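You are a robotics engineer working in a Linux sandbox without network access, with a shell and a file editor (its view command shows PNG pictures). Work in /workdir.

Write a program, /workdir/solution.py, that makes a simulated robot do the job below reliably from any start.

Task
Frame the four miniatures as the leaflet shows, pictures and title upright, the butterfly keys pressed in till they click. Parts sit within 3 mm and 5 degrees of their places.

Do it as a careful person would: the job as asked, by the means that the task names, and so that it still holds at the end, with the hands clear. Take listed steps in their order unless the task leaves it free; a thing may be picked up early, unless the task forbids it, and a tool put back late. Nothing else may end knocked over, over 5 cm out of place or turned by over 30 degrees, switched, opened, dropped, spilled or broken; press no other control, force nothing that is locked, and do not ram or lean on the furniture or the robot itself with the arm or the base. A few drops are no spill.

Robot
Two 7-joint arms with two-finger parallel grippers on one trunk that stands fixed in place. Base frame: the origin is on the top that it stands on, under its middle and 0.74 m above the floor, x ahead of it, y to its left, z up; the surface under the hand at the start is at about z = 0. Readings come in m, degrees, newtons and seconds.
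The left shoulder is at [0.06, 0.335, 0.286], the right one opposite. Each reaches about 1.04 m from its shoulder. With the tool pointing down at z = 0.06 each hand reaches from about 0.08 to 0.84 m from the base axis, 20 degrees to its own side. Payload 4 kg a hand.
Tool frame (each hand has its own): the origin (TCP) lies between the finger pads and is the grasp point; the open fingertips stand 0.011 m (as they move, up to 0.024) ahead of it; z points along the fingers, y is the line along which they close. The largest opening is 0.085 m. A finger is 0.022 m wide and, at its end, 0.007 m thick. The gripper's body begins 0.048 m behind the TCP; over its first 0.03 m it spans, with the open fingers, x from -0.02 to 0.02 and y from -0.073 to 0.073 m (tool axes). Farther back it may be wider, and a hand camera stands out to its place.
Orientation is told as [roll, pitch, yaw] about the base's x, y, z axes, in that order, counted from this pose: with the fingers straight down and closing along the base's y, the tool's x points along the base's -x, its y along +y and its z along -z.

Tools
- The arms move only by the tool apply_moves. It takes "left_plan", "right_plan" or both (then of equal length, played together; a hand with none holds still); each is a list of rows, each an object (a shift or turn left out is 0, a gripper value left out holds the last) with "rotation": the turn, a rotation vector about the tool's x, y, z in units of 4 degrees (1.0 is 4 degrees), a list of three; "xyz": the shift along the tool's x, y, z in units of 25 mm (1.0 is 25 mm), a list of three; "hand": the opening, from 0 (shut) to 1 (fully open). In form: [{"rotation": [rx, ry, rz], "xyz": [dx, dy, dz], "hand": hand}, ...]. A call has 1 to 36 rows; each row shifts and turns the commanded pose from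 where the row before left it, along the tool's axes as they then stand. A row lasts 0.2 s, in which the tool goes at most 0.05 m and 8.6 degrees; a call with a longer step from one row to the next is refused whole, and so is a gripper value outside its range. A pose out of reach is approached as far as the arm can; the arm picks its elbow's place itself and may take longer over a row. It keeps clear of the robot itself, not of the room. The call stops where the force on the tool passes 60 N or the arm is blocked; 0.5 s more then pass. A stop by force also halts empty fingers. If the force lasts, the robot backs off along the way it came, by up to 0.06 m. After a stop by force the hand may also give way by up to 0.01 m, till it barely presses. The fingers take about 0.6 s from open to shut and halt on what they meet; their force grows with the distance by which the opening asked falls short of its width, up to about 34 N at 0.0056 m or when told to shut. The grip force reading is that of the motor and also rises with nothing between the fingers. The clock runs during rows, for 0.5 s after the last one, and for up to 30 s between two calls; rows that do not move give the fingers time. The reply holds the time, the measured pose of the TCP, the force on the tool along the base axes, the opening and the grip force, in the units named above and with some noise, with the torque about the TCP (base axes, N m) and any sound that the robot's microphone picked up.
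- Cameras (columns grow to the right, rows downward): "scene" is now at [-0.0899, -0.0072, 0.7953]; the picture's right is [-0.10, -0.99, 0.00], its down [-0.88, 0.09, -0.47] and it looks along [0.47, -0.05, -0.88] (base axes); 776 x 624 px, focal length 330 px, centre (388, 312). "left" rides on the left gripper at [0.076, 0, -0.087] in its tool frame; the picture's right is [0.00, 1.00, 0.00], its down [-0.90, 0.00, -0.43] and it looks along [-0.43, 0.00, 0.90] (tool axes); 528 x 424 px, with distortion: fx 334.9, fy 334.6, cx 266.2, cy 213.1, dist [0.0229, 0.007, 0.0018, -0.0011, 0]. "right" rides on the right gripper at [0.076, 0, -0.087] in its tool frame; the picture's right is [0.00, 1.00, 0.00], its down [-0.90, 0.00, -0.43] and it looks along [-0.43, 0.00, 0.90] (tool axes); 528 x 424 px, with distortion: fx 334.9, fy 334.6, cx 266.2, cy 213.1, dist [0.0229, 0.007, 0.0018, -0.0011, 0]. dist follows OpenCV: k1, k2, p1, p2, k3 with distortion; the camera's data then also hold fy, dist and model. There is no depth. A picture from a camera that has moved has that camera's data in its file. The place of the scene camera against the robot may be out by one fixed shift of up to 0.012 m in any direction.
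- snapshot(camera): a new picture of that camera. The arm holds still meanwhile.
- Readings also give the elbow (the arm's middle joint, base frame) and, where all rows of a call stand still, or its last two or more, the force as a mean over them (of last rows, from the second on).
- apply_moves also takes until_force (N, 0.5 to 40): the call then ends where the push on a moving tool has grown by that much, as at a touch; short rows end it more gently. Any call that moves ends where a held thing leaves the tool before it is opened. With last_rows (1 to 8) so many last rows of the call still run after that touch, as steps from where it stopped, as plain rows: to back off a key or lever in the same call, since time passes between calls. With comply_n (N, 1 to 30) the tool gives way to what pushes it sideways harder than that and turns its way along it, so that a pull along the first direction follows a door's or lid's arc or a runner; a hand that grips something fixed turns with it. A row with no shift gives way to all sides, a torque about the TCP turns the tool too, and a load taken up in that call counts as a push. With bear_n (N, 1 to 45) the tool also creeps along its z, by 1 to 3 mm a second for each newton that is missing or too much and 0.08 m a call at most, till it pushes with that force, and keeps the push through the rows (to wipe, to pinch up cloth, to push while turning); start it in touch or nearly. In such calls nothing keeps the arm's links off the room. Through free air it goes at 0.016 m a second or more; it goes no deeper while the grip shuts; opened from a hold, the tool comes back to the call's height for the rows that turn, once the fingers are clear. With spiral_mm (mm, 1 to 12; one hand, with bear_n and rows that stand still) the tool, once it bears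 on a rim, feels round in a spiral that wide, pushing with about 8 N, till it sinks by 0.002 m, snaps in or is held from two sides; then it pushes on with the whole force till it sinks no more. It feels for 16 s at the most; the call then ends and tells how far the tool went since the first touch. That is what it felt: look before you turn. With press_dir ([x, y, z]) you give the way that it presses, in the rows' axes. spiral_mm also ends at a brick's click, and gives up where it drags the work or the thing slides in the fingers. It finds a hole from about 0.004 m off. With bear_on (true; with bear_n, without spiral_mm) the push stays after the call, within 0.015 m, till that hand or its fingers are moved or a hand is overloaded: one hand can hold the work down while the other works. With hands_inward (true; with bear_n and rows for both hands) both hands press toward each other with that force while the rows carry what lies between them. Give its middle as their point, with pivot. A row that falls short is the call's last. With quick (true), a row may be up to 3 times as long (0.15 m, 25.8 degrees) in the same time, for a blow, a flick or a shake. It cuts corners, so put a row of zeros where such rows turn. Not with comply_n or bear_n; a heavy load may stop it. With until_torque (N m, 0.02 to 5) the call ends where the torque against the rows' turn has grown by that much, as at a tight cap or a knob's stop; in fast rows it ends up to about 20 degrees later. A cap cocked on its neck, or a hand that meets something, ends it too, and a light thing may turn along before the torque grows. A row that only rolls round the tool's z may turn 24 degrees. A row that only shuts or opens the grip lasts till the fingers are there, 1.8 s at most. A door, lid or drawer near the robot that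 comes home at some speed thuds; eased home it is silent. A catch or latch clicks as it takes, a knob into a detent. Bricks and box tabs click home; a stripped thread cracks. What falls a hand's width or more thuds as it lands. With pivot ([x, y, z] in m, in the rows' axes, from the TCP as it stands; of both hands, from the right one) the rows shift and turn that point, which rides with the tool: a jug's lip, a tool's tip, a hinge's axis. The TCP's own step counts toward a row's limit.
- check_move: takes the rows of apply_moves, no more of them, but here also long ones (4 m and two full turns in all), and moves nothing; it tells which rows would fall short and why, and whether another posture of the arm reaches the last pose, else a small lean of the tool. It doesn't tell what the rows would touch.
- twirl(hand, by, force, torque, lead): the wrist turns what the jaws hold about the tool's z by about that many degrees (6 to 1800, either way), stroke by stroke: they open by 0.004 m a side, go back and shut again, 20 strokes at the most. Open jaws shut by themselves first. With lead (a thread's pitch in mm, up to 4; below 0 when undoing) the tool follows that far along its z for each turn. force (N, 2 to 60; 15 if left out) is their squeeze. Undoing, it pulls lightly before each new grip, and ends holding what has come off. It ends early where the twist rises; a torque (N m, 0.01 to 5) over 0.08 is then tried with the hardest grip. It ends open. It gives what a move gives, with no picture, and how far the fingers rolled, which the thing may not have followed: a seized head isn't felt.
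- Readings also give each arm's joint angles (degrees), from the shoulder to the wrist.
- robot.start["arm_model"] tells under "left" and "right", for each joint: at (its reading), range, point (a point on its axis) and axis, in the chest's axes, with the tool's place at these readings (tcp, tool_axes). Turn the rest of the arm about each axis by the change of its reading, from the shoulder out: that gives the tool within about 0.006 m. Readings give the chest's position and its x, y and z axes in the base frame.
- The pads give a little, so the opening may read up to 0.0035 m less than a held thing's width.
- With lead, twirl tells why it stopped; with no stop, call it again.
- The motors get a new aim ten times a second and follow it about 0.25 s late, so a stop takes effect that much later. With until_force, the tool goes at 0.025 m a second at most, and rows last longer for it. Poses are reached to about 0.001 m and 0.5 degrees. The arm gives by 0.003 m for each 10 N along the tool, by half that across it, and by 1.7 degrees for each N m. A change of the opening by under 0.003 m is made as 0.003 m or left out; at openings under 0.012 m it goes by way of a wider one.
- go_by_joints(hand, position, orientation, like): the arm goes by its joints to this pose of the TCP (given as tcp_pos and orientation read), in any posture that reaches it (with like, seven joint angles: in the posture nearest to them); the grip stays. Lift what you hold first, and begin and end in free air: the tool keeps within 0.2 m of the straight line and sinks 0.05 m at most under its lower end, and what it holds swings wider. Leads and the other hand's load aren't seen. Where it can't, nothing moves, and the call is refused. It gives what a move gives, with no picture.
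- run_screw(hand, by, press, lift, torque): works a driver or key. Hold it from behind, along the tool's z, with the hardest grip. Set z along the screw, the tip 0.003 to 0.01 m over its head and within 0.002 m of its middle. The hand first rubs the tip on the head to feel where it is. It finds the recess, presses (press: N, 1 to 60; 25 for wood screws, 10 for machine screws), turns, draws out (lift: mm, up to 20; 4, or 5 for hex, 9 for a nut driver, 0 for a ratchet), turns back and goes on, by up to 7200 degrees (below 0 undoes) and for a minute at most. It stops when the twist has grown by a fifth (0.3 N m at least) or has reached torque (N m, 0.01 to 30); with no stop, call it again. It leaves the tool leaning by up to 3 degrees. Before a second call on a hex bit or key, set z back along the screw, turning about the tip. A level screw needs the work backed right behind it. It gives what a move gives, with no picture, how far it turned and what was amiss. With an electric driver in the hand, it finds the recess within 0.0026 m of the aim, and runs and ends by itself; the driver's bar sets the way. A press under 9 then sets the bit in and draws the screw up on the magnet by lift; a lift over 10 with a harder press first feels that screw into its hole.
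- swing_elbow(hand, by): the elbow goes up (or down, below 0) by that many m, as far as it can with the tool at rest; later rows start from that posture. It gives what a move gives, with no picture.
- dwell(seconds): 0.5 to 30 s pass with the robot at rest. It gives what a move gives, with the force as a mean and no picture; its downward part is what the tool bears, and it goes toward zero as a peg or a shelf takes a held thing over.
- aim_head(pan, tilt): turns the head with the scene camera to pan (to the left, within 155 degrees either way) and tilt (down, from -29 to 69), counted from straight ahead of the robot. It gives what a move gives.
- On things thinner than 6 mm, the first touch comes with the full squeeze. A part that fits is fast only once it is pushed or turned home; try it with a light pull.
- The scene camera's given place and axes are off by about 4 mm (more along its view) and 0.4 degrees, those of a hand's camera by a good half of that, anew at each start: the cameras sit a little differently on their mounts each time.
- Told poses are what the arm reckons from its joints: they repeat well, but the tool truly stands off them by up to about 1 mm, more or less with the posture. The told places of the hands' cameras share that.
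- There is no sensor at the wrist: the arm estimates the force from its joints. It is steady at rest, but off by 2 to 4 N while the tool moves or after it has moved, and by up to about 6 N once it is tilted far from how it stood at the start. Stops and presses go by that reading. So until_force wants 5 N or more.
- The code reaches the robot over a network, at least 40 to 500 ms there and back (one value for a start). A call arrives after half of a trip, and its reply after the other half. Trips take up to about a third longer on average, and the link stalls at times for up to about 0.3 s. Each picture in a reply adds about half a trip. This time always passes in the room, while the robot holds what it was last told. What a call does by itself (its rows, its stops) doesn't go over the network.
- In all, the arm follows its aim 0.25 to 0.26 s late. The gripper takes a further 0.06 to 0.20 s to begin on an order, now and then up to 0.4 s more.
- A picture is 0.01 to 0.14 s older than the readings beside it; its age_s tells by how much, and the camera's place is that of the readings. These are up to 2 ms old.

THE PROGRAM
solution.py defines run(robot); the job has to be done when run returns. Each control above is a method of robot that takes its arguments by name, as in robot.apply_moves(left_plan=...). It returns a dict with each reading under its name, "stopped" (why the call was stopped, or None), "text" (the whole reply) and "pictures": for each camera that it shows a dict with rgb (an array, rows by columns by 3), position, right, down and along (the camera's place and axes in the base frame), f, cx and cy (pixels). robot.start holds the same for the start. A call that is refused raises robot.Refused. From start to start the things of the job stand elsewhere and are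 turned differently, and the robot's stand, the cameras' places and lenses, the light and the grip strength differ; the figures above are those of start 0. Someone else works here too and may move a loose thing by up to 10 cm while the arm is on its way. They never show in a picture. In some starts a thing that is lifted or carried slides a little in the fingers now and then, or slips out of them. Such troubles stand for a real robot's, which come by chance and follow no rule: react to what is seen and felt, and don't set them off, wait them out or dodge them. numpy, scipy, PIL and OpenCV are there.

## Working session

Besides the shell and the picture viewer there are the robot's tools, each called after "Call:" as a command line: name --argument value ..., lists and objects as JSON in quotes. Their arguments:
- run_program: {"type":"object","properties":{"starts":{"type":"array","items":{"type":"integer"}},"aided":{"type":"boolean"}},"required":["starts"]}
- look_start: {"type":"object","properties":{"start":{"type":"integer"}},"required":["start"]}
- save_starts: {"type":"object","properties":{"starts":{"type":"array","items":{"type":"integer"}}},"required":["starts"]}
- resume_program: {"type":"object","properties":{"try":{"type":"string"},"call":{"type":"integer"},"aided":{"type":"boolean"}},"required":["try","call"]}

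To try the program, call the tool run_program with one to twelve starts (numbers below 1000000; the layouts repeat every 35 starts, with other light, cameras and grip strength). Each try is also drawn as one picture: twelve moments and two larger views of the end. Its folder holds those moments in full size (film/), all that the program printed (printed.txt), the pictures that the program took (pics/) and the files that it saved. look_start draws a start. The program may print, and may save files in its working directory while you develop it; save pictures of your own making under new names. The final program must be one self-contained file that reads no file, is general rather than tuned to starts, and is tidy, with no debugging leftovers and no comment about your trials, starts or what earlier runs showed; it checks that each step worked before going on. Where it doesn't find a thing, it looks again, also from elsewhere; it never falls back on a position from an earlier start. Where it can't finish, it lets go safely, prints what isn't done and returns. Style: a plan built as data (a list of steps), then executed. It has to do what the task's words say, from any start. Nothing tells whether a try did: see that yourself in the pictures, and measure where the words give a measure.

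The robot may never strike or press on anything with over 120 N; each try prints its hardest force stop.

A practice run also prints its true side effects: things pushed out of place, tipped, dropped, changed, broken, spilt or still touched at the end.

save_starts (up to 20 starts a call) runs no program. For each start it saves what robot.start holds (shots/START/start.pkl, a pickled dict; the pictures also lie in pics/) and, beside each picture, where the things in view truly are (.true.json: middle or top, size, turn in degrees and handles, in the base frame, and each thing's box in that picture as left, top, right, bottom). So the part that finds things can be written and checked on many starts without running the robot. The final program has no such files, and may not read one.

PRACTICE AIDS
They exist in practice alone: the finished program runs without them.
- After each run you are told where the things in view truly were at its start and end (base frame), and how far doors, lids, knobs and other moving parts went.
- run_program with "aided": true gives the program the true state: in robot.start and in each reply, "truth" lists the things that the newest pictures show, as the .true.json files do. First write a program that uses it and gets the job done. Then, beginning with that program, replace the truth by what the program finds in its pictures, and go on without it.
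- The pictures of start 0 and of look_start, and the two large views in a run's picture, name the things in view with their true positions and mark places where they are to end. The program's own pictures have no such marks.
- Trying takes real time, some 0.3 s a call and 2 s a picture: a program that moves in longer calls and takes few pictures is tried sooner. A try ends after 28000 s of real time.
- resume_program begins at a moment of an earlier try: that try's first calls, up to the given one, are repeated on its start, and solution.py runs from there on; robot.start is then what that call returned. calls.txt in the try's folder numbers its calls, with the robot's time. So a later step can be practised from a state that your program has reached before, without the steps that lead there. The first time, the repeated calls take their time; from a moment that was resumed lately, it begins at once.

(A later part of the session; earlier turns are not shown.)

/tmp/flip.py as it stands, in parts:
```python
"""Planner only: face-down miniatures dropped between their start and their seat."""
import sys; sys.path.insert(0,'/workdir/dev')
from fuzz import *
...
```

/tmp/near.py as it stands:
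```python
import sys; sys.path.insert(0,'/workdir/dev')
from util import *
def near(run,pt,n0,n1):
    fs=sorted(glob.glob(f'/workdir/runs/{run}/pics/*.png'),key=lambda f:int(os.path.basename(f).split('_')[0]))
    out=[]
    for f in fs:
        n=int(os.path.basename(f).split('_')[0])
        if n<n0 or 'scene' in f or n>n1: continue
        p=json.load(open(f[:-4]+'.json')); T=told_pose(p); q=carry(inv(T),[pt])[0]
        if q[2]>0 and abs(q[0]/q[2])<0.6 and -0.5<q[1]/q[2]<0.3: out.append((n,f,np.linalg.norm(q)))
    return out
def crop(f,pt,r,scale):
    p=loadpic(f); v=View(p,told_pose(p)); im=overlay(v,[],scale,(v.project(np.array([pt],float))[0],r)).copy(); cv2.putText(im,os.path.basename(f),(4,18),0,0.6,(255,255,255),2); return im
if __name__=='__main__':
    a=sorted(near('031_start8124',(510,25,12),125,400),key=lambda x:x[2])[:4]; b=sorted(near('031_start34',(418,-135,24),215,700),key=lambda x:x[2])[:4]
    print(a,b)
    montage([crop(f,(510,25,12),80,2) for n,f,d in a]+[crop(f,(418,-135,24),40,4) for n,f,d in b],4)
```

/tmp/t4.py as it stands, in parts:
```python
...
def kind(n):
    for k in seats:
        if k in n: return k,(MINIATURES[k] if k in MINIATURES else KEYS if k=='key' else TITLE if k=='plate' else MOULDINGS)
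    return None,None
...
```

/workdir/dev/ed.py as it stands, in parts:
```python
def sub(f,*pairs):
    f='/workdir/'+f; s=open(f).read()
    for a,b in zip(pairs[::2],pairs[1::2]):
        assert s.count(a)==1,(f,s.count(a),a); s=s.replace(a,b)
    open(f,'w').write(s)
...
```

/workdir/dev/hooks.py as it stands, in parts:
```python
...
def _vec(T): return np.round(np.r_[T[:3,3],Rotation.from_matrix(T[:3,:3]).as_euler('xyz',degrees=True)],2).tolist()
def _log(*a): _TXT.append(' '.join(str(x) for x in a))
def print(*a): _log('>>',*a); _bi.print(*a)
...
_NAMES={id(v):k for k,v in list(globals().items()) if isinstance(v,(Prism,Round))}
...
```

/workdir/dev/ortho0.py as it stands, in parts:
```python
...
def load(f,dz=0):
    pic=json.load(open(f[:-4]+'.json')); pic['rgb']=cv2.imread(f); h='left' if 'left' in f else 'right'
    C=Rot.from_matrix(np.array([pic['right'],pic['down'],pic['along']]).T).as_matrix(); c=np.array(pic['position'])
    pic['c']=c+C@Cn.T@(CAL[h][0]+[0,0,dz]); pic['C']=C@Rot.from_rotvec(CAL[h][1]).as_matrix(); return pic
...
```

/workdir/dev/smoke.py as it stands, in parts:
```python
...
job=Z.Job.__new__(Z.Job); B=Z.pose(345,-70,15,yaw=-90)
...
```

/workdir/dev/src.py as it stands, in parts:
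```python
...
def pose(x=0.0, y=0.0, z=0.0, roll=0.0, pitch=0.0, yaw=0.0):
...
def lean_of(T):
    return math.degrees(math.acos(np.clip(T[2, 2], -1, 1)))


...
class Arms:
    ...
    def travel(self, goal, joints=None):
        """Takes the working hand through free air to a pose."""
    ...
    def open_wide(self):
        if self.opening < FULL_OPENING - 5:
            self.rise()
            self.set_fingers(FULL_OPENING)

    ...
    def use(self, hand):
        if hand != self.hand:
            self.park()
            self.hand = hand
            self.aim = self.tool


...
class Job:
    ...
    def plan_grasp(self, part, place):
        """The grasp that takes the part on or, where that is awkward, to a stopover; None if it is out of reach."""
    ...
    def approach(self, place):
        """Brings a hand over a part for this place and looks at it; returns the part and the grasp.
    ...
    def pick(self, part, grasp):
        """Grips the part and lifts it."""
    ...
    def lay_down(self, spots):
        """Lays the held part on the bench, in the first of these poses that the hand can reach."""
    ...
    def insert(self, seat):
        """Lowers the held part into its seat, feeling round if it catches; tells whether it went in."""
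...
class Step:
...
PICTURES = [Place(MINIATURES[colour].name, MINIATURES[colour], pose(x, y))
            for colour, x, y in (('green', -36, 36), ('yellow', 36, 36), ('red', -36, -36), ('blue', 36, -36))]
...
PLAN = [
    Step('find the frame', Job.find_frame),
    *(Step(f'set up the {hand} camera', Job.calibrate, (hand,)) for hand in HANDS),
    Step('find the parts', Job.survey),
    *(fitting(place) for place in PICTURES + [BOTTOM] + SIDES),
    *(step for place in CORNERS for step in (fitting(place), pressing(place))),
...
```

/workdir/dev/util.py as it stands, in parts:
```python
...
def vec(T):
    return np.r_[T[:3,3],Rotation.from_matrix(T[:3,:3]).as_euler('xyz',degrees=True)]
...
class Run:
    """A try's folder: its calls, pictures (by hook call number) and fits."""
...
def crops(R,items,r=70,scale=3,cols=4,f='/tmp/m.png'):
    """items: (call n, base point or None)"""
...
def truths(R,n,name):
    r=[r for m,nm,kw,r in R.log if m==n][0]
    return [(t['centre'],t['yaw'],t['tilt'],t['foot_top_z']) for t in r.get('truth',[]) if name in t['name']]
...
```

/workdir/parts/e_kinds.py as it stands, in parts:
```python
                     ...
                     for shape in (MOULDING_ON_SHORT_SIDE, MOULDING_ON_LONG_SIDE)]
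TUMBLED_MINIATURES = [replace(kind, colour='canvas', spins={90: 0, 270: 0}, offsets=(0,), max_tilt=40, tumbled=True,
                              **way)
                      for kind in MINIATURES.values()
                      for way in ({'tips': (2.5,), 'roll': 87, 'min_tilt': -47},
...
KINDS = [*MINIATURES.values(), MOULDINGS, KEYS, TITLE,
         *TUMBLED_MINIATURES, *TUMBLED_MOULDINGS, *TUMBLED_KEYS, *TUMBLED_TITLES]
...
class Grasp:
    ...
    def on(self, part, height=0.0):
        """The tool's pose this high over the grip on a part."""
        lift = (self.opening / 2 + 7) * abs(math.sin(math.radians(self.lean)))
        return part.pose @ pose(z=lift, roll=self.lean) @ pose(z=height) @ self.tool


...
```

```bash
cd /workdir && python3 - <<'E'
import sys; sys.path.insert(0,'/workdir/dev')
from ed import *
sub('parts/e_kinds.py',"""TUMBLED_MINIATURES = [replace(kind, colour='canvas', spins={90: 0, 270: 0}, offsets=(0,), max_tilt=40, tumbled=True,
                              **way)
""","""TUMBLED_MINIATURES = [replace(kind, colour='canvas', offsets=(0,), max_tilt=40, tumbled=True, **way)
""")
E
cat > dev/x_flip.py <<'E'
# dev: stands two miniatures on edge the wrong way round, and drops a key and the plate where they are measured
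def _upset(job,place):
    arms=job.arms; kind=place.kind; down=[w for w in KINDS if w.name==kind.name][1]
    part,_=job.approach(place)
    for _ in range(2):
        part.kind=down
        grasp=job.plan_grasp(part,place)
        if grasp is None: part.kind=kind; return
        arms.use(grasp.hand); arms.open_wide(); arms.travel(grasp.on(part)@pose(*kind.look),grasp.joints)
        job.check_before_grip=lambda part:None
        try: job.pick(part,grasp)
        finally: del job.check_before_grip
        job.lay_down([grasp.stopover]); part=job.loose[-1]
        if lean_of(grasp.stopover)>5: break
    part.lost=True; part.kind=kind
    print('upset',kind.name,np.round(_vec(grasp.stopover)).tolist())
for _p in (PICTURES[1],PICTURES[3]):
    _i=[s.title for s in PLAN].index('fit the '+_p.name)
    PLAN.insert(_i,Step('upset',_upset,(_p,)))
_ld=Job.lay_down
def _lay(job,spots):
    k=job.arms.load[0]; _ld(job,spots); _log('>> laid',k.name,_NAMES.get(id(k.shape)),k.tumbled,_vec(job.loose[-1].pose),job.loose[-1].lost)
Job.lay_down=_lay
del PLAN[[s.title for s in PLAN].index('fit the pinned moulding'):]
E
python3 dev/build.py && python3 dev/build.py dev && python3 dev/smoke.py && timeout 300 python3 /tmp/flip.py 1 8 9 10 12 13 14 15 && python3 dev/build.py dev x_flip.py
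```

```text
1816 lines
1872 lines
182 {'resting', 'right_face', 'held_pose', 'lying'}
     fit held moulding [298.33, -58.6, 61.39, 0.19, -0.16, -90.01] d [2.68, -0.07, -1.59, -0.01, -0.06, -0.11] sup 0.78 seen 0.58
UNDEFINED x top
UNDEFINED up top
UNDEFINED side top
UNDEFINED point top
UNDEFINED y top
UNDEFINED z top
UNDEFINED balls top
UNDEFINED colour top
UNDEFINED shape top
UNDEFINED tips top
UNDEFINED kind top
UNDEFINED way top
UNDEFINED name top
UNDEFINED turn top
UNDEFINED k top
UNDEFINED v top
butterfly key 13 left cost 23 [ 176. -150.    5.   70.    0.  -90.] 0.1s
butterfly key 13 left cost 19 [440. 216.   5.  70.   0.   0.] 0.1s
butterfly key 12.4 left cost 18 [ 164. -270.    6.   70.    0.   90.] 0.1s
butterfly key 12.4 left cost 19 [440. 216.   6.  70.   0.   0.] 0.0s
butterfly key 22 left cost 18 [ 160. -270.    6.   70.    0.   90.] 0.3s
butterfly key 22 left cost 19 [440. 220.   6.  70.   0.   0.] 0.1s
title plate 9 left cost 23 [ 215. -314.    8.   70.    0. -180.] 0.1s
title plate 9 left cost 19 [440. 214.   8.  70.   0.   0.] 0.0s
title plate 18 left cost 24 [ 178. -150.    4.   70.    0.  -90.] 0.1s
title plate 18 left cost 19 [440. 218.   4.  70.   0.   0.] 0.0s
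moulding 32 right cost 10 [ 158. -390.    8.   48.    0.   90.] 0.3s bench 0.0 [  1.  28.   9.  42.  14.  80.  91. 123.]
moulding 32 right cost 11 [ 158. -390.    8.   48.    0.   90.] 0.3s bench 0.0 [ 28.   1.  42.   9.  80.  14. 123.  91.]
moulding 32 right cost 11 [170. -70.   0.   0.   0. -90.] 3.4s bench 0.0 [ 15.  15.  34.  34.  70.  70. 163. 163.]
moulding 32 right cost 10 [ 158. -390.    8.   48.    0.   90.] 0.3s bench 0.0 [  1.  28.   9.  42.  14.  80.  91. 123.]
moulding 32 right cost 11 [ 158. -390.    8.   48.    0.   90.] 0.3s bench 0.0 [ 28.   1.  42.   9.  80.  14. 123.  91.]
moulding 32 right cost 11 [170. -70.   0.   0.   0. -90.] 3.4s bench 0.0 [ 15.  15.  34.  34.  70.  70. 163. 163.]
1 0.8 ['r21 r13', 'r21 r14', 'm8 r20 r12', 'r25 r12']
8 0.9 ['m9 r23 r12', 'r22 r11', 'r20 r6', 'm9 r21 r12']
9 0.5 ['r24 r16', 'r20 r13', 'r22 r15', 'm9 r19 r10']
10 0.9 ['m8 r23 r16', 'r26 r16', 'r22 r16', 'r20 r9']
12 0.7 ['m16 r19 r13', 'r23 r11', 'm10 r17 r21', 'r21 r11']
13 0.5 ['r19 r11', 'r21 r11', 'r22 r7', 'r19 r15']
14 0.9 ['m10 r18 r12', 'r21 r6', 'r22 r9', 'm8 r19 r9']
15 1.3 ['m9 r19 r11', 'r19 r15', 'r19 r11', 'r22 r15']
1896 lines
```

Call:
run_program --starts '[245,249,254,256,258,261,266,267]' --aided true

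```text
start 245: the program ran to its end; ended at 797 s after 314 calls; force stops 0; side effects: none; picture: runs/033_start245/film.png
truly, at the start (base frame, m): green miniature painting middle [0.5, 0.204, 0.006], turned 154.0 degrees; yellow miniature painting middle [0.543, -0.339, 0.006], turned -61.0 degrees; red miniature painting middle [0.27, -0.239, 0.006], turned -54.0 degrees; blue miniature painting middle [0.451, 0.112, 0.006], turned -3.0 degrees; pinned moulding middle [0.285, -0.487, 0.016], turned -1.0 degrees; moulding middle [0.298, 0.22, 0.011], turned -19.0 degrees; moulding middle [0.435, -0.419, 0.011], turned -2.0 degrees; moulding middle [0.243, 0.351, 0.011], turned 165.0 degrees; title plate middle [0.432, -0.284, 0.005], turned 77.0 degrees; butterfly key middle [0.158, -0.099, 0.007], turned 141.0 degrees; butterfly key middle [0.516, 0.008, 0.007], turned -53.0 degrees; butterfly key middle [0.091, 0.067, 0.007], turned 67.0 degrees; butterfly key middle [0.234, 0.103, 0.007], turned 133.0 degrees; frame back middle [0.345, -0.07, 0.015], turned -90.0 degrees; leaflet middle [0.672, -0.054, 0.133], turned -90.0 degrees
truly, at the end (base frame, m): green miniature painting middle [0.38, -0.033, 0.021], turned -90.0 degrees; yellow miniature painting middle [0.381, -0.106, 0.021], turned -90.0 degrees; red miniature painting middle [0.309, -0.034, 0.021], turned -90.0 degrees; blue miniature painting middle [0.309, -0.106, 0.021], turned -90.0 degrees; pinned moulding middle [0.285, -0.487, 0.016], turned -1.0 degrees; moulding middle [0.298, 0.22, 0.011], turned -19.0 degrees; moulding middle [0.435, -0.419, 0.011], turned -2.0 degrees; moulding middle [0.243, 0.351, 0.011], turned 165.0 degrees; title plate middle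 [0.432, -0.284, 0.005], turned 77.0 degrees; butterfly key middle [0.158, -0.099, 0.007], turned 141.0 degrees; butterfly key middle [0.516, 0.008, 0.007], turned -53.0 degrees; butterfly key middle [0.091, 0.067, 0.007], turned 67.0 degrees; butterfly key middle [0.234, 0.103, 0.007], turned 133.0 degrees; sketchbook middle [0.355, -0.625, 0.009], turned -95.0 degrees; shut pencil case middle [0.365, 0.485, 0.017], turned -82.0 degrees
upset yellow miniature [254.0, -350.0, 28.0, 87.0, 0.0, 90.0]
fit the yellow miniature: the yellow miniature does not sit in its place
fit the yellow miniature: the yellow miniature slipped out of the fingers
upset blue miniature [485.0, 124.0, 28.0, 87.0, 0.0, 180.0]
The miniatures are framed.
calls 314 sim 797.3 real 1475

start 249: the program ran to its end; ended at 672 s after 262 calls; force stops 0; side effects: none; picture: runs/033_start249/film.png
truly, at the start (base frame, m): green miniature painting middle [0.356, 0.108, 0.006], turned -82.0 degrees; yellow miniature painting middle [0.352, -0.426, 0.006], turned 49.0 degrees; red miniature painting middle [0.514, -0.095, 0.006], turned 120.0 degrees; blue miniature painting middle [0.518, 0.042, 0.006], turned 74.0 degrees; pinned moulding middle [0.57, -0.42, 0.016], turned -120.0 degrees; moulding middle [0.279, 0.222, 0.011], turned 4.0 degrees; moulding middle [0.331, -0.338, 0.011], turned 6.0 degrees; moulding middle [0.34, 0.309, 0.011], turned -5.0 degrees; title plate middle [0.168, -0.231, 0.005], turned 144.0 degrees; butterfly key middle [0.205, 0.079, 0.007], turned 89.0 degrees; butterfly key middle [0.44, 0.162, 0.007], turned 162.0 degrees; butterfly key middle [0.549, 0.225, 0.007], turned -152.0 degrees; butterfly key middle [0.452, 0.383, 0.007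], turned -32.0 degrees; frame back middle [0.345, -0.07, 0.015], turned -90.0 degrees; leaflet middle [0.669, -0.07, 0.133], turned -90.0 degrees; shut pencil case middle [0.365, 0.485, 0.017], turned -82.0 degrees
truly, at the end (base frame, m): green miniature painting middle [0.381, -0.034, 0.021], turned -90.0 degrees; yellow miniature painting middle [0.381, -0.106, 0.021], turned -90.0 degrees; red miniature painting middle [0.309, -0.033, 0.021], turned -90.0 degrees; blue miniature painting middle [0.309, -0.106, 0.021], turned -90.0 degrees; pinned moulding middle [0.57, -0.42, 0.016], turned -120.0 degrees; moulding middle [0.279, 0.222, 0.011], turned 4.0 degrees; moulding middle [0.331, -0.338, 0.011], turned 6.0 degrees; moulding middle [0.34, 0.309, 0.011], turned -5.0 degrees; title plate middle [0.168, -0.231, 0.005], turned 144.0 degrees; butterfly key middle [0.205, 0.079, 0.007], turned 89.0 degrees; butterfly key middle [0.44, 0.162, 0.007], turned 162.0 degrees; butterfly key middle [0.549, 0.225, 0.007], turned -152.0 degrees; butterfly key middle [0.452, 0.383, 0.007], turned -32.0 degrees; sketchbook middle [0.355, -0.625, 0.009], turned -95.0 degrees; shut pencil case middle [0.365, 0.485, 0.017], turned -82.0 degrees
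fit the green miniature: the green miniature is no longer where it was
upset yellow miniature [349.0, -436.0, 28.0, 87.0, 0.0, 180.0]
fit the yellow miniature: the yellow miniature slipped out of the fingers
fit the red miniature: the red miniature slipped out of the fingers
fit the red miniature: the red miniature slipped out of the fingers
upset blue miniature [485.0, -265.0, 28.0, 87.0, 0.0, 0.0]
The miniatures are framed.
calls 262 sim 672.3 real 1270

start 254: the program ran to its end; ended at 698 s after 282 calls; force stops 0; side effects: none; picture: runs/033_start254/film.png
truly, at the start (base frame, m): green miniature painting middle [0.567, 0.258, 0.006], turned -37.0 degrees; yellow miniature painting middle [0.388, -0.245, 0.006], turned 91.0 degrees; red miniature painting middle [0.276, -0.254, 0.006], turned 60.0 degrees; blue miniature painting middle [0.418, 0.344, 0.006], turned 104.0 degrees; pinned moulding middle [0.296, -0.458, 0.016], turned -174.0 degrees; moulding middle [0.124, 0.152, 0.011], turned 174.0 degrees; moulding middle [0.268, -0.369, 0.011], turned 2.0 degrees; moulding middle [0.306, 0.246, 0.011], turned 10.0 degrees; title plate middle [0.468, -0.405, 0.005], turned 66.0 degrees; butterfly key middle [0.287, 0.104, 0.007], turned -69.0 degrees; butterfly key middle [0.496, -0.101, 0.007], turned 12.0 degrees; butterfly key middle [0.169, -0.013, 0.007], turned -38.0 degrees; butterfly key middle [0.143, 0.253, 0.007], turned -136.0 degrees; leaflet middle [0.65, -0.067, 0.133], turned -96.0 degrees; frame back middle [0.345, -0.07, 0.015], turned -90.0 degrees; shut pencil case middle [0.365, 0.485, 0.017], turned -82.0 degrees
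truly, at the end (base frame, m): green miniature painting middle [0.38, -0.035, 0.021], turned -90.0 degrees; yellow miniature painting middle [0.381, -0.105, 0.021], turned -90.0 degrees; red miniature painting middle [0.309, -0.034, 0.021], turned -90.0 degrees; blue miniature painting middle [0.308, -0.106, 0.021], turned -90.0 degrees; pinned moulding middle [0.296, -0.458, 0.016], turned -174.0 degrees; moulding middle [0.124, 0.152, 0.011], turned 174.0 degrees; moulding middle [0.268, -0.369, 0.011], turned 2.0 degrees; moulding middle [0.306, 0.246, 0.011], turned 10.0 degrees; title plate middle [0.468, -0.405, 0.005], turned 66.0 degrees; butterfly key middle [0.287, 0.104, 0.007], turned -69.0 degrees; butterfly key middle [0.496, -0.101, 0.007], turned 12.0 degrees; butterfly key middle [0.169, -0.013, 0.007], turned -38.0 degrees; butterfly key middle [0.143, 0.253, 0.007], turned -136.0 degrees; sketchbook middle [0.355, -0.625, 0.009], turned -95.0 degrees; shut pencil case middle [0.365, 0.485, 0.017], turned -82.0 degrees
upset yellow miniature [491.0, -271.0, 28.0, 87.0, 0.0, -90.0]
upset blue miniature [443.0, 335.0, 28.0, 87.0, 0.0, 0.0]
fit the blue miniature: the blue miniature slipped out of the fingers
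The miniatures are framed.
calls 282 sim 698.3 real 1298

start 256: the program ran to its end; ended at 603 s after 258 calls; force stops 0; side effects: none; picture: runs/033_start256/film.png
truly, at the start (base frame, m): green miniature painting middle [0.194, -0.092, 0.006], turned 174.0 degrees; yellow miniature painting middle [0.501, -0.469, 0.006], turned 79.0 degrees; red miniature painting middle [0.408, -0.569, 0.006], turned 149.0 degrees; blue miniature painting middle [0.479, -0.031, 0.006], turned -161.0 degrees; pinned moulding middle [0.191, -0.674, 0.016], turned -176.0 degrees; moulding middle [0.223, 0.037, 0.011], turned 177.0 degrees; moulding middle [0.21, -0.45, 0.011], turned -180.0 degrees; moulding middle [0.132, 0.147, 0.011], turned 25.0 degrees; title plate middle [0.466, -0.682, 0.005], turned 165.0 degrees; butterfly key middle [0.317, -0.114, 0.007], turned -16.0 degrees; butterfly key middle [0.404, 0.082, 0.007], turned 57.0 degrees; butterfly key middle [0.162, -0.018, 0.007], turned 5.0 degrees; butterfly key middle [0.359, -0.049, 0.007], turned 166.0 degrees; sketchbook middle [0.355, -0.825, 0.009], turned -95.0 degrees; frame back middle [0.345, -0.27, 0.015], turned -90.0 degrees; shut pencil case middle [0.365, 0.285, 0.017], turned -82.0 degrees
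truly, at the end (base frame, m): green miniature painting middle [0.381, -0.235, 0.021], turned -90.0 degrees; yellow miniature painting middle [0.381, -0.307, 0.021], turned -90.0 degrees; red miniature painting middle [0.309, -0.234, 0.021], turned -90.0 degrees; blue miniature painting middle [0.309, -0.306, 0.021], turned -90.0 degrees; pinned moulding middle [0.191, -0.674, 0.016], turned -176.0 degrees; moulding middle [0.223, 0.037, 0.011], turned 177.0 degrees; moulding middle [0.21, -0.45, 0.011], turned -180.0 degrees; moulding middle [0.132, 0.147, 0.011], turned 25.0 degrees; title plate middle [0.466, -0.682, 0.005], turned 165.0 degrees; butterfly key middle [0.317, -0.114, 0.007], turned -16.0 degrees; butterfly key middle [0.404, 0.082, 0.007], turned 57.0 degrees; butterfly key middle [0.162, -0.018, 0.007], turned 5.0 degrees; butterfly key middle [0.359, -0.049, 0.007], turned 166.0 degrees; sketchbook middle [0.355, -0.825, 0.009], turned -95.0 degrees
upset yellow miniature [484.0, -464.0, 28.0, 87.0, 0.0, 0.0]
upset blue miniature [485.0, -36.0, 28.0, 87.0, 0.0, 180.0]
The miniatures are framed.
calls 258 sim 602.7 real 1119

start 258: the program ran to its end; ended at 700 s after 275 calls; force stops 0; side effects: none; picture: runs/033_start258/film.png
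truly, at the start (base frame, m): green miniature painting middle [0.32, -0.075, 0.006], turned -87.0 degrees; yellow miniature painting middle [0.234, -0.437, 0.006], turned 78.0 degrees; red miniature painting middle [0.499, -0.46, 0.006], turned 138.0 degrees; blue miniature painting middle [0.499, -0.089, 0.006], turned -8.0 degrees; pinned moulding middle [0.179, -0.663, 0.016], turned -166.0 degrees; moulding middle [0.401, 0.055, 0.011], turned 11.0 degrees; moulding middle [0.193, -0.52, 0.011], turned 174.0 degrees; moulding middle [0.441, 0.16, 0.011], turned -5.0 degrees; title plate middle [0.464, -0.583, 0.005], turned -114.0 degrees; butterfly key middle [0.155, -0.154, 0.007], turned -146.0 degrees; butterfly key middle [0.155, -0.062, 0.007], turned -145.0 degrees; butterfly key middle [0.561, -0.018, 0.007], turned 8.0 degrees; butterfly key middle [0.137, -0.009, 0.007], turned 105.0 degrees; frame back middle [0.345, -0.27, 0.015], turned -90.0 degrees; leaflet middle [0.666, -0.311, 0.133], turned -89.0 degrees; sketchbook middle [0.355, -0.825, 0.009], turned -95.0 degrees
truly, at the end (base frame, m): green miniature painting middle [0.381, -0.233, 0.021], turned -90.0 degrees; yellow miniature painting middle [0.38, -0.306, 0.021], turned -90.0 degrees; red miniature painting middle [0.309, -0.233, 0.021], turned -90.0 degrees; blue miniature painting middle [0.309, -0.306, 0.021], turned -90.0 degrees; pinned moulding middle [0.179, -0.663, 0.016], turned -166.0 degrees; moulding middle [0.401, 0.055, 0.011], turned 11.0 degrees; moulding middle [0.193, -0.52, 0.011], turned 174.0 degrees; moulding middle [0.441, 0.16, 0.011], turned -5.0 degrees; title plate middle [0.464, -0.583, 0.005], turned -114.0 degrees; butterfly key middle [0.155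, -0.154, 0.007], turned -146.0 degrees; butterfly key middle [0.155, -0.062, 0.007], turned -145.0 degrees; butterfly key middle [0.561, -0.018, 0.007], turned 8.0 degrees; butterfly key middle [0.137, -0.009, 0.007], turned 105.0 degrees; sketchbook middle [0.355, -0.825, 0.009], turned -95.0 degrees
upset yellow miniature [393.0, -504.0, 28.0, 87.0, 0.0, 0.0]
upset blue miniature [446.0, -70.0, 28.0, 87.0, 0.0, -90.0]
The miniatures are framed.
calls 275 sim 699.4 real 1296

start 261: the program ran to its end; ended at 782 s after 324 calls; force stops 0; side effects: none; picture: runs/033_start261/film.png
truly, at the start (base frame, m): green miniature painting middle [0.241, 0.394, 0.006], turned -7.0 degrees; yellow miniature painting middle [0.52, 0.3, 0.006], turned -161.0 degrees; red miniature painting middle [0.506, 0.082, 0.006], turned 2.0 degrees; blue miniature painting middle [0.449, 0.517, 0.006], turned 158.0 degrees; pinned moulding middle [0.4, -0.184, 0.016], turned 1.0 degrees; moulding middle [0.078, 0.494, 0.011], turned -172.0 degrees; moulding middle [0.198, -0.059, 0.011], turned 139.0 degrees; moulding middle [0.444, 0.645, 0.011], turned -14.0 degrees; title plate middle [0.534, -0.084, 0.005], turned -77.0 degrees; butterfly key middle [0.513, 0.379, 0.007], turned 75.0 degrees; butterfly key middle [0.122, 0.179, 0.007], turned 161.0 degrees; butterfly key middle [0.147, 0.119, 0.007], turned -138.0 degrees; butterfly key middle [0.351, 0.458, 0.007], turned 44.0 degrees; frame back middle [0.345, 0.23, 0.015], turned -90.0 degrees; shut pencil case middle [0.365, 0.785, 0.017], turned -82.0 degrees; leaflet middle [0.669, 0.23, 0.133], turned -90.0 degrees
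truly, at the end (base frame, m): green miniature painting middle [0.381, 0.266, 0.021], turned -90.0 degrees; yellow miniature painting middle [0.382, 0.193, 0.021], turned -90.0 degrees; red miniature painting middle [0.31, 0.266, 0.021], turned -90.0 degrees; blue miniature painting middle [0.309, 0.194, 0.021], turned -90.0 degrees; pinned moulding middle [0.4, -0.184, 0.016], turned 1.0 degrees; moulding middle [0.078, 0.494, 0.011], turned -172.0 degrees; moulding middle [0.198, -0.059, 0.011], turned 139.0 degrees; moulding middle [0.444, 0.645, 0.011], turned -14.0 degrees; title plate middle [0.534, -0.084, 0.005], turned -77.0 degrees; butterfly key middle [0.513, 0.379, 0.007], turned 75.0 degrees; butterfly key middle [0.122, 0.179, 0.007], turned 161.0 degrees; butterfly key middle [0.147, 0.119, 0.007], turned -138.0 degrees; butterfly key middle [0.351, 0.458, 0.007], turned 44.0 degrees; sketchbook middle [0.355, -0.665, 0.009], turned -85.0 degrees; shut pencil case middle [0.365, 0.785, 0.017], turned -82.0 degrees
upset yellow miniature [255.0, 431.0, 28.0, 87.0, 0.0, 90.0]
upset: there is no free way for the arm
upset blue miniature [397.0, 556.0, 28.0, 87.0, 0.0, 0.0]
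The miniatures are framed.
calls 324 sim 781.5 real 1433

start 266: the program ran to its end; ended at 697 s after 297 calls; force stops 0; side effects: none; picture: runs/033_start266/film.png
truly, at the start (base frame, m): green miniature painting middle [0.358, 0.162, 0.006], turned -94.0 degrees; yellow miniature painting middle [0.616, 0.055, 0.006], turned -72.0 degrees; red miniature painting middle [0.601, -0.09, 0.006], turned -60.0 degrees; blue miniature painting middle [0.251, 0.149, 0.006], turned 17.0 degrees; pinned moulding middle [0.821, -0.039, 0.016], turned 104.0 degrees; moulding middle [0.147, -0.023, 0.011], turned 86.0 degrees; moulding middle [0.712, -0.073, 0.011], turned 104.0 degrees; moulding middle [0.252, -0.266, 0.011], turned 23.0 degrees; title plate middle [0.625, 0.167, 0.005], turned -98.0 degrees; butterfly key middle [0.401, -0.164, 0.007], turned 17.0 degrees; butterfly key middle [0.219, -0.015, 0.007], turned -141.0 degrees; butterfly key middle [0.272, -0.152, 0.007], turned 59.0 degrees; butterfly key middle [0.205, 0.036, 0.007], turned 9.0 degrees; leaflet middle [0.42, 0.319, 0.133], turned 0.0 degrees; frame back middle [0.42, -0.005, 0.015], turned 0.0 degrees
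truly, at the end (base frame, m): green miniature painting middle [0.384, 0.031, 0.021], turned 0.0 degrees; yellow miniature painting middle [0.456, 0.031, 0.021], turned 0.0 degrees; red miniature painting middle [0.384, -0.041, 0.021], turned 0.0 degrees; blue miniature painting middle [0.456, -0.041, 0.021], turned 0.0 degrees; pinned moulding middle [0.821, -0.039, 0.016], turned 104.0 degrees; moulding middle [0.147, -0.023, 0.011], turned 86.0 degrees; moulding middle [0.712, -0.073, 0.011], turned 104.0 degrees; moulding middle [0.252, -0.266, 0.011], turned 23.0 degrees; title plate middle [0.625, 0.167, 0.005], turned -98.0 degrees; butterfly key middle [0.401, -0.164, 0.007], turned 17.0 degrees; butterfly key middle [0.219, -0.015, 0.007], turned -141.0 degrees; butterfly key middle [0.272, -0.152, 0.007], turned 59.0 degrees; butterfly key middle [0.205, 0.036, 0.007], turned 9.0 degrees; leaflet middle [0.42, 0.319, 0.133], turned 0.0 degrees; frame back middle [0.42, -0.005, 0.015], turned 0.0 degrees
upset yellow miniature [825.0, 135.0, 28.0, 87.0, 0.0, -90.0]
upset blue miniature [619.0, -96.0, 28.0, 87.0, 0.0, 180.0]
The miniatures are framed.
calls 297 sim 696.7 real 1300

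start 267: the program ran to its end; ended at 627 s after 261 calls; force stops 0; side effects: none; picture: runs/033_start267/film.png
truly, at the start (base frame, m): green miniature painting middle [0.19, 0.46, 0.006], turned -43.0 degrees; yellow miniature painting middle [0.203, -0.042, 0.006], turned 89.0 degrees; red miniature painting middle [0.458, 0.167, 0.006], turned 2.0 degrees; blue miniature painting middle [0.4, 0.358, 0.006], turned -84.0 degrees; pinned moulding middle [0.271, -0.275, 0.016], turned 6.0 degrees; moulding middle [0.37, 0.433, 0.011], turned -2.0 degrees; moulding middle [0.398, -0.175, 0.011], turned -11.0 degrees; moulding middle [0.358, 0.542, 0.011], turned -20.0 degrees; title plate middle [0.571, -0.245, 0.005], turned 88.0 degrees; butterfly key middle [0.097, 0.235, 0.007], turned -61.0 degrees; butterfly key middle [0.152, 0.171, 0.007], turned -162.0 degrees; butterfly key middle [0.221, 0.565, 0.007], turned 88.0 degrees; butterfly key middle [0.195, 0.28, 0.007], turned -3.0 degrees; frame back middle [0.295, 0.13, 0.015], turned -90.0 degrees; leaflet middle [0.615, 0.121, 0.133], turned -90.0 degrees; brush tin middle [0.638, 0.717, 0.101], turned -90.0 degrees
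truly, at the end (base frame, m): green miniature painting middle [0.331, 0.166, 0.021], turned -90.0 degrees; yellow miniature painting middle [0.331, 0.094, 0.021], turned -90.0 degrees; red miniature painting middle [0.259, 0.166, 0.021], turned -90.0 degrees; blue miniature painting middle [0.259, 0.094, 0.021], turned -90.0 degrees; pinned moulding middle [0.271, -0.275, 0.016], turned 6.0 degrees; moulding middle [0.37, 0.433, 0.011], turned -2.0 degrees; moulding middle [0.398, -0.175, 0.011], turned -11.0 degrees; moulding middle [0.358, 0.542, 0.011], turned -20.0 degrees; title plate middle [0.571, -0.245, 0.005], turned 88.0 degrees; butterfly key middle [0.097, 0.235, 0.007], turned -61.0 degrees; butterfly key middle [0.152, 0.171, 0.007], turned -162.0 degrees; butterfly key middle [0.221, 0.565, 0.007], turned 88.0 degrees; butterfly key middle [0.195, 0.28, 0.007], turned -3.0 degrees; shut pencil case middle [0.315, 0.685, 0.017], turned -82.0 degrees; sketchbook middle [0.305, -0.765, 0.009], turned -85.0 degrees
upset yellow miniature [204.0, -70.0, 28.0, 87.0, 0.0, 90.0]
upset blue miniature [339.0, 330.0, 28.0, 87.0, 0.0, 90.0]
The miniatures are framed.
calls 261 sim 627.4 real 1139
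```

```bash
cd /workdir && grep -v "fit resting\|fit lying\|fit right_face\|fit inspect" runs/033_start245/log.txt | awk '/>> upset yellow/{f=1} f' | cut -c1-210 | grep -n "" | sed -n 1,150p | grep -v "go_by\|check_before" | head -110
```

```text
1:>> upset yellow miniature [254.0, -350.0, 28.0, 87.0, 0.0, 90.0]
2:64 apply r  t 173.6 [302.9, -349.6, 77.3] [0.0, -47.1, 179.8] F [0.7, 1.7, 0.5] w 60.9 0.1 [-20, 53, -26, 101, 16, 79, -17]  
3:65 apply r  t 175.0 [302.9, -349.6, 77.1] [0.0, -47.1, 179.8] F [0.8, 1.5, 0.6] w 84.9 0.1 [-20, 53, -26, 101, 16, 79, -17]  
5:67 snapshot right
6:68 apply r  t 184.8 [287.3, -347.7, 137.8] [-0.2, 10.0, -44.9] F [0.6, -0.8, -1.4] w 84.9 0.0 [-60, 23, -61, 131, 18, 46, 121]  
7:69 snapshot right
8:     fit sits group [346.05, -70.67, 15.05, -0.01, -0.02, -90.06] d [0.59, 0.95, 0.05, -0.01, -0.02, 0.11] sup 0.96 seen 0.05
9:     fit sits MINIATURE [382.02, -106.7, 15.56, -0.01, -0.02, -90.06] d [0.0, 0.0, 0.0, 0.0, 0.0, 0.0] sup 0.00 seen 0.00
13:73 snapshot left
16:76 snapshot scene
18:78 snapshot right
21:81 snapshot left
24:84 snapshot left
25:85 apply l  t 226.3 [236.5, -326.4, 137.4] [-0.3, 10.1, 90.0] F [0.9, 1.1, -0.6] w 84.9 0.1 [65, 54, -22, 57, 18, 62, 6]  
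26:86 snapshot left
27:     fit sits group [345.41, -70.08, 15.0, -0.02, 0.0, -90.24] d [0.22, 0.63, -0.0, -0.02, 0.0, -0.18] sup 0.91 seen 0.19
28:     fit sits MINIATURE [381.26, -106.23, 15.48, -0.02, 0.0, -90.24] d [0.0, 0.0, 0.0, 0.0, 0.0, 0.0] sup 0.00 seen 0.00
30:88 snapshot left
31:89 apply l  t 238.1 [261.0, -350.1, 105.4] [-0.1, 0.0, 0.4] F [2.1, 0.9, 1.4] w 68.7 0.2 [70, 71, -22, 23, 21, 87, 101]  
32:90 snapshot left
36:91 apply l {'until_force': 8.0} t 244.0 [260.7, -349.6, 35.2] [-0.1, 0.0, 0.8] F [1.2, 1.3, 0.5] w 68.7 0.0 [69, 74, -21, 29, 21, 79, 100]  
37:92 apply l  t 246.1 [260.6, -349.6, 35.9] [-0.1, 0.0, 0.7] F [1.2, 1.1, 0.5] w 56.1 26.1 [69, 74, -21, 29, 21, 79, 100]  
38:93 apply l  t 247.8 [260.4, -349.1, 95.5] [-0.1, 0.0, 0.7] F [-0.3, -0.4, -1.8] w 56.1 25.6 [70, 71, -22, 25, 20, 86, 101]  
41:96 apply l  t 259.5 [259.6, -383.5, 57.8] [-0.2, 50.0, 90.0] F [-2.0, 1.5, 1.2] w 56.1 25.5 [69, 56, 3, 92, -130, 25, 145]  
42:97 apply l {'until_force': 6} t 262.8 [259.6, -384.2, 28.1] [-0.1, 50.1, 90.0] F [-0.1, 1.8, 1.9] w 56.1 26.3 [70, 59, 4, 91, -134, 27, 149] stopped in row 13 (left hand): touch 
43:98 apply l  t 264.2 [259.6, -384.1, 28.0] [-0.1, 50.1, 90.0] F [0.6, 1.6, 1.4] w 60.9 0.0 [70, 59, 4, 91, -134, 27, 149]  
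44:99 apply l  t 265.7 [259.6, -356.9, 50.7] [-0.2, 50.1, 90.0] F [-0.8, 0.7, -0.5] w 60.9 0.1 [69, 55, 5, 97, -134, 29, 150]  
45:>> laid yellow miniature MINIATURE_ON_EDGE True [259.45, -411.22, 0.0, 0.0, 0.0, 180.0] False
46:100 apply l  t 266.9 [260.4, -357.4, 77.5] [-0.2, 50.1, 90.0] F [-1.7, 2.1, 1.0] w 60.9 0.1 [68, 52, 4, 97, -130, 26, 147]  
50:104 snapshot right
52:106 snapshot right
53:107 apply r  t 289.1 [259.7, -397.2, 50.2] [-0.4, 40.1, -90.6] F [-1.5, -1.0, -1.4] w 68.7 0.0 [-76, 48, -32, 128, -5, 40, 141]  
54:108 snapshot right
58:109 apply r {'until_force': 8.0} t 292.2 [259.7, -396.7, 24.6] [-0.3, 40.1, -90.5] F [-0.7, -1.2, -1.1] w 68.7 0.0 [-75, 52, -30, 128, -3, 36, 142]  
59:110 apply r  t 294.0 [259.6, -396.8, 24.7] [0.1, 40.0, -89.9] F [-1.2, -0.9, -0.8] w 56.1 25.6 [-75, 52, -30, 128, -3, 36, 142]  
60:111 apply r  t 295.7 [259.8, -396.9, 85.1] [0.1, 40.0, -89.9] F [-2.2, -0.5, -0.9] w 56.1 25.5 [-78, 42, -34, 128, -7, 46, 142]  
63:114 apply r  t 306.5 [277.0, -349.9, 71.7] [0.2, -47.0, 180.0] F [-0.1, -0.5, 0.9] w 56.1 26.1 [-20, 52, -26, 107, 17, 75, -18]  
64:115 apply r {'until_force': 6} t 309.7 [277.5, -349.6, 41.5] [0.1, -46.9, -180.0] F [0.4, -1.2, 3.5] w 56.1 25.7 [-19, 56, -25, 106, 18, 71, -18] stopped in row 13 (right hand): touch 
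65:116 apply r  t 311.1 [277.5, -349.6, 41.4] [0.1, -47.0, -180.0] F [0.4, -1.1, 3.0] w 60.9 0.1 [-19, 56, -25, 106, 18, 71, -18]  
66:117 apply r  t 312.6 [303.1, -349.2, 66.2] [0.1, -46.9, -180.0] F [0.1, 0.4, -0.1] w 60.9 0.0 [-19, 54, -26, 101, 16, 78, -17]  
67:>> laid yellow miniature MINIATURE True [253.5, -349.77, 0.0, 0.0, 0.0, 90.0] False
68:118 apply r  t 314.1 [302.9, -349.6, 77.0] [0.1, -46.9, -180.0] F [0.0, 0.2, 0.0] w 60.9 0.1 [-19, 52, -26, 101, 16, 79, -17]  
70:120 apply l  t 318.7 [192.8, 696.5, 370.1] [0.1, -0.2, -109.9] F [1.9, 0.7, 1.3] w 84.9 0.0 [-68, 10, 3, 83, -1, 87, 1]  
73:123 snapshot left
75:125 snapshot left
76:126 apply l  t 341.3 [260.8, -349.2, 105.6] [-0.1, -0.2, -0.2] F [1.3, 1.4, 1.1] w 68.7 0.1 [70, 71, -22, 24, 21, 87, 102]  
77:127 snapshot left
81:128 apply l {'until_force': 8.0} t 347.5 [260.5, -349.3, 34.6] [-0.1, -0.2, -0.2] F [0.9, 0.3, 1.2] w 68.7 0.0 [69, 74, -22, 30, 21, 78, 100]  
82:129 apply l  t 349.6 [260.5, -349.6, 35.0] [-0.2, -0.2, -0.2] F [1.0, 0.3, 1.4] w 56.1 25.5 [69, 74, -22, 30, 21, 78, 100]  
83:130 apply l  t 351.3 [260.3, -349.2, 95.3] [-0.2, -0.2, -0.2] F [1.4, 1.2, 0.3] w 56.1 26.2 [70, 71, -22, 25, 21, 85, 102]  
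86:133 apply l  t 362.8 [259.2, -384.3, 57.0] [-0.2, 49.8, 89.8] F [-3.2, 2.5, 0.2] w 56.1 25.7 [68, 56, 2, 92, -130, 24, 146]  
87:134 apply l {'until_force': 6} t 366.2 [259.9, -384.9, 26.9] [-0.3, 50.0, 89.7] F [-0.7, 0.3, 0.9] w 56.1 25.4 [70, 60, 5, 91, -133, 27, 148] stopped in row 13 (left hand): touch 
88:135 apply l  t 367.6 [260.0, -384.9, 26.7] [-0.3, 50.0, 89.8] F [-0.5, 0.4, 0.3] w 60.9 0.0 [70, 60, 5, 91, -133, 27, 148]  
89:136 apply l  t 369.1 [259.8, -358.3, 49.6] [-0.3, 50.0, 89.8] F [0.0, -0.6, 0.2] w 60.9 0.1 [70, 55, 6, 97, -133, 29, 149]  
90:>> laid yellow miniature MINIATURE_ON_EDGE True [259.45, -411.22, 0.0, 0.0, 0.0, 180.0] False
91:137 apply l  t 370.4 [259.8, -357.9, 77.6] [-0.3, 50.0, 89.8] F [-1.3, 2.7, 0.6] w 60.9 0.1 [68, 52, 3, 97, -130, 26, 146]  
94:140 apply r  t 381.2 [193.1, -696.3, 370.0] [-0.1, -0.1, 109.9] F [-2.6, -0.4, 0.1] w 84.9 0.0 [-68, 10, 2, 83, 0, 86, 1]  
96:142 snapshot right
98:144 apply l  t 398.5 [193.6, 696.4, 370.1] [0.2, 0.0, -110.2] F [0.1, 0.4, -0.7] w 84.9 0.0 [-68, 10, 3, 83, -1, 86, 1]  
101:147 snapshot left
102:148 apply l  t 409.5 [259.7, -380.6, 52.3] [-0.1, 10.1, 89.9] F [-0.7, 1.2, -0.6] w 68.7 0.0 [67, 68, -21, 40, 19, 64, 10]  
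103:149 snapshot left
107:150 apply l {'until_force': 8.0} t 412.6 [259.6, -380.8, 26.4] [-0.1, 10.1, 89.9] F [0.6, -0.2, 1.2] w 68.7 0.1 [67, 70, -20, 41, 19, 61, 10]  
108:151 apply l  t 414.1 [259.6, -380.9, 26.3] [-0.1, 10.1, 89.9] F [-0.3, -0.8, 1.1] w 56.1 25.2 [67, 70, -20, 41, 19, 61, 10]  
109:152 apply l  t 415.9 [259.6, -380.6, 86.7] [-0.2, 10.1, 89.9] F [0.3, -0.8, -0.4] w 56.1 25.6 [67, 66, -21, 38, 18, 68, 10]  
111:154 snapshot left
112:     fit held yellow miniature [380.65, -105.6, 66.94, -0.73, 0.11, -90.11] d [0.05, -0.35, -3.68, -0.53, 0.01, -0.13] sup 0.93 seen 0.78
113:     fit measure group [381.2, -105.57, 15.23, -0.03, -0.01, -89.99] d [-0.33, 0.45, 0.23, -0.03, -0.01, 0.07] sup 0.96 seen 0.54
114:155 apply l  t 423.9 [377.7, -105.2, 67.8] [-0.1, 10.5, 179.9] F [0.3, -0.2, 0.9] w 56.1 25.1 [42, 46, -28, 91, 41, 48, -90]  
115:156 apply l {'until_force': 8.0} t 427.1 [377.4, -106.4, 44.8] [-0.1, 10.4, 179.9] F [0.8, 0.8, 1.2] w 56.1 25.5 [43, 49, -26, 92, 42, 45, -91] stopped in row 11 (left hand): touch 
116:157 apply l  t 428.4 [377.6, -105.4, 44.8] [-0.1, 10.4, 179.9] F [1.7, 0.1, 0.2] w 60.9 0.1 [43, 48, -26, 92, 42, 45, -91]  
117:158 apply l  t 429.7 [376.8, -105.2, 79.8] [-0.1, 10.4, 180.0] F [1.1, -0.1, -2.2] w 60.9 0.0 [42, 45, -28, 91, 39, 49, -89]  
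118:159 apply l  t 430.8 [360.2, -105.5, 134.4] [0.2, 10.1, 179.9] F [1.9, 0.2, -1.0] w 84.9 0.0 [42, 40, -30, 90, 35, 55, -86]  
119:160 snapshot left
120:     fit sits group [345.26, -69.6, 14.87, 0.01, -0.01, -90.07] d [-0.26, 0.47, -0.13, 0.01, -0.01, -0.01] sup 0.88 seen 0.88
121:     fit sits MINIATURE [381.12, -105.39, 15.91, 0.01, 0.0, -90.13] d [-0.26, -0.09, 0.53, -0.0, 0.01, -0.06] sup 0.92 seen 1.00
122:>> fit the yellow miniature: the yellow miniature does not sit in its place
124:162 snapshot left
125:163 apply l  t 433.8 [358.5, -130.7, 138.2] [0.0, 10.0, 180.0] F [0.3, -0.2, 0.8] w 84.9 0.0 [43, 43, -32, 84, 36, 59, -87]  
126:164 snapshot left
127:     fit sits group [345.22, -69.31, 15.19, 0.01, 0.02, -89.96] d [-0.54, 0.43, 0.19, 0.02, 0.02, 0.1] sup 0.86 seen 0.82
128:     fit sits MINIATURE [381.27, -105.07, 16.09, -0.02, 0.02, -90.09] d [-0.22, 0.03, 0.4, -0.03, -0.0, -0.13] sup 0.90 seen 1.00
130:166 apply l  t 443.4 [382.7, -105.1, 66.4] [-1.7, 0.3, -90.2] F [-0.7, 0.6, 0.2] w 68.7 0.1 [54, 46, 2, 83, -3, 52, -140]  
131:167 snapshot left
135:168 apply l {'until_force': 8.0} t 446.6 [381.4, -104.7, 40.1] [-0.3, 0.3, -90.2] F [1.4, -1.6, 0.5] w 68.7 0.1 [55, 48, 2, 85, -3, 47, -141]  
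136:169 apply l  t 448.4 [381.4, -104.7, 40.3] [-0.3, 0.3, -90.2] F [1.6, -1.9, 0.7] w 56.1 25.8 [55, 48, 2, 85, -3, 47, -141]  
137:170 apply l  t 449.9 [381.7, -105.5, 84.9] [-0.3, 0.3, -90.2] F [1.1, -0.3, -1.7] w 56.1 25.8 [55, 44, 3, 83, -3, 53, -141]  
139:172 apply l  t 460.2 [260.0, -350.7, 55.2] [-0.1, 0.1, 90.3] F [1.9, 1.2, 0.1] w 56.1 25.6 [69, 73, -21, 28, 20, 81, 11]  
140:173 apply l {'until_force': 6} t 463.5 [259.7, -350.5, 25.3] [-0.3, 0.2, 90.3] F [0.3, -0.3, 0.8] w 56.1 25.1 [69, 74, -20, 30, 20, 77, 10] stopped in row 13 (left hand): touch 
141:174 apply l  t 465.6 [260.1, -350.0, 24.3] [0.2, 0.2, 89.9] F [0.8, -0.5, 0.1] w 60.9 0.2 [69, 74, -21, 30, 20, 77, 11]  
142:175 apply l  t 466.9 [259.3, -350.5, 60.0] [0.2, 0.3, 89.8] F [1.1, -0.3, -1.2] w 61.2 0.0 [69, 72, -21, 28, 20, 81, 11]  
143:>> laid yellow miniature MINIATURE False [259.49, -349.77, 0.0, 0.0, 0.0, 0.0] False
144:176 apply l  t 468.4 [258.7, -350.2, 80.0] [0.2, 0.2, 89.8] F [-0.3, 0.7, -0.6] w 61.2 0.0 [70, 72, -21, 26, 20, 84, 12]  
145:177 apply l  t 469.7 [258.7, -350.2, 79.8] [0.2, 0.2, 89.8] F [-0.2, 0.8, -0.4] w 85.2 0.1 [70, 72, -21, 26, 20, 84, 12]  
147:179 snapshot left
149:181 snapshot left
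150:182 apply l  t 481.1 [260.3, -350.3, 50.6] [-0.1, -0.1, 0.2] F [0.6, 0.2, -0.4] w 69.3 0.0 [69, 73, -20, 28, 20, 80, 101]  
```

```bash
cd /workdir && cat > /tmp/e4.py <<'E'
import sys; sys.path.insert(0,'/tmp'); sys.path.insert(0,'/workdir/dev')
from near import *
R=Run('033_start245')
for n in (142,147,149,154,160,167,179): print(n,truths(R,n,'yellow'))
crops(R,[(142,(260,-385,12)),(147,(260,-385,12)),(149,(260,-385,12)),(160,(381,-106,27))],r=80,scale=2)
for f in R.fits:
    if f['n'] in (142,147) and f['who']=='lying' and f['support']>0.5: print(f['n'],f['shape'],vec(f['pose']).round(1),round(f['support'],2),round(f['seen'],2))
E
python3 /tmp/e4.py
```

```text
142 [([0.26, -0.384, 0.006], -180.0, 0, [0.0, 0.012])]
147 [([0.26, -0.384, 0.006], -180.0, 0, [0.0, 0.012])]
149 [([0.26, -0.384, 0.006], -180.0, 0, [0.0, 0.012])]
154 [([0.38, -0.106, 0.073], -90.0, 1, [0.067, 0.079])]
160 [([0.381, -0.106, 0.021], -90.0, 0, [0.015, 0.027])]
167 [([0.381, -0.106, 0.021], -90.0, 0, [0.015, 0.027])]
179 [([0.26, -0.35, 0.006], 90.0, 0, [0.0, 0.012])]
142 MINIATURE [ 259.7 -383.8    0.     0.    -0.     0.1] 0.89 1.0
142 MINIATURE [ 259.7 -383.8    0.     0.    -0.     0.1] 0.89 1.0
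147 MINIATURE [ 259.8 -384.1    0.    -0.     0.  -179.8] 0.95 1.0
147 MINIATURE [ 259.8 -384.1    0.     0.    -0.     0.2] 0.95 1.0
147 MINIATURE [ 259.8 -384.1    0.    -0.     0.  -179.8] 0.95 1.0
147 MINIATURE [ 259.8 -384.1    0.     0.    -0.     0.2] 0.95 1.0
```

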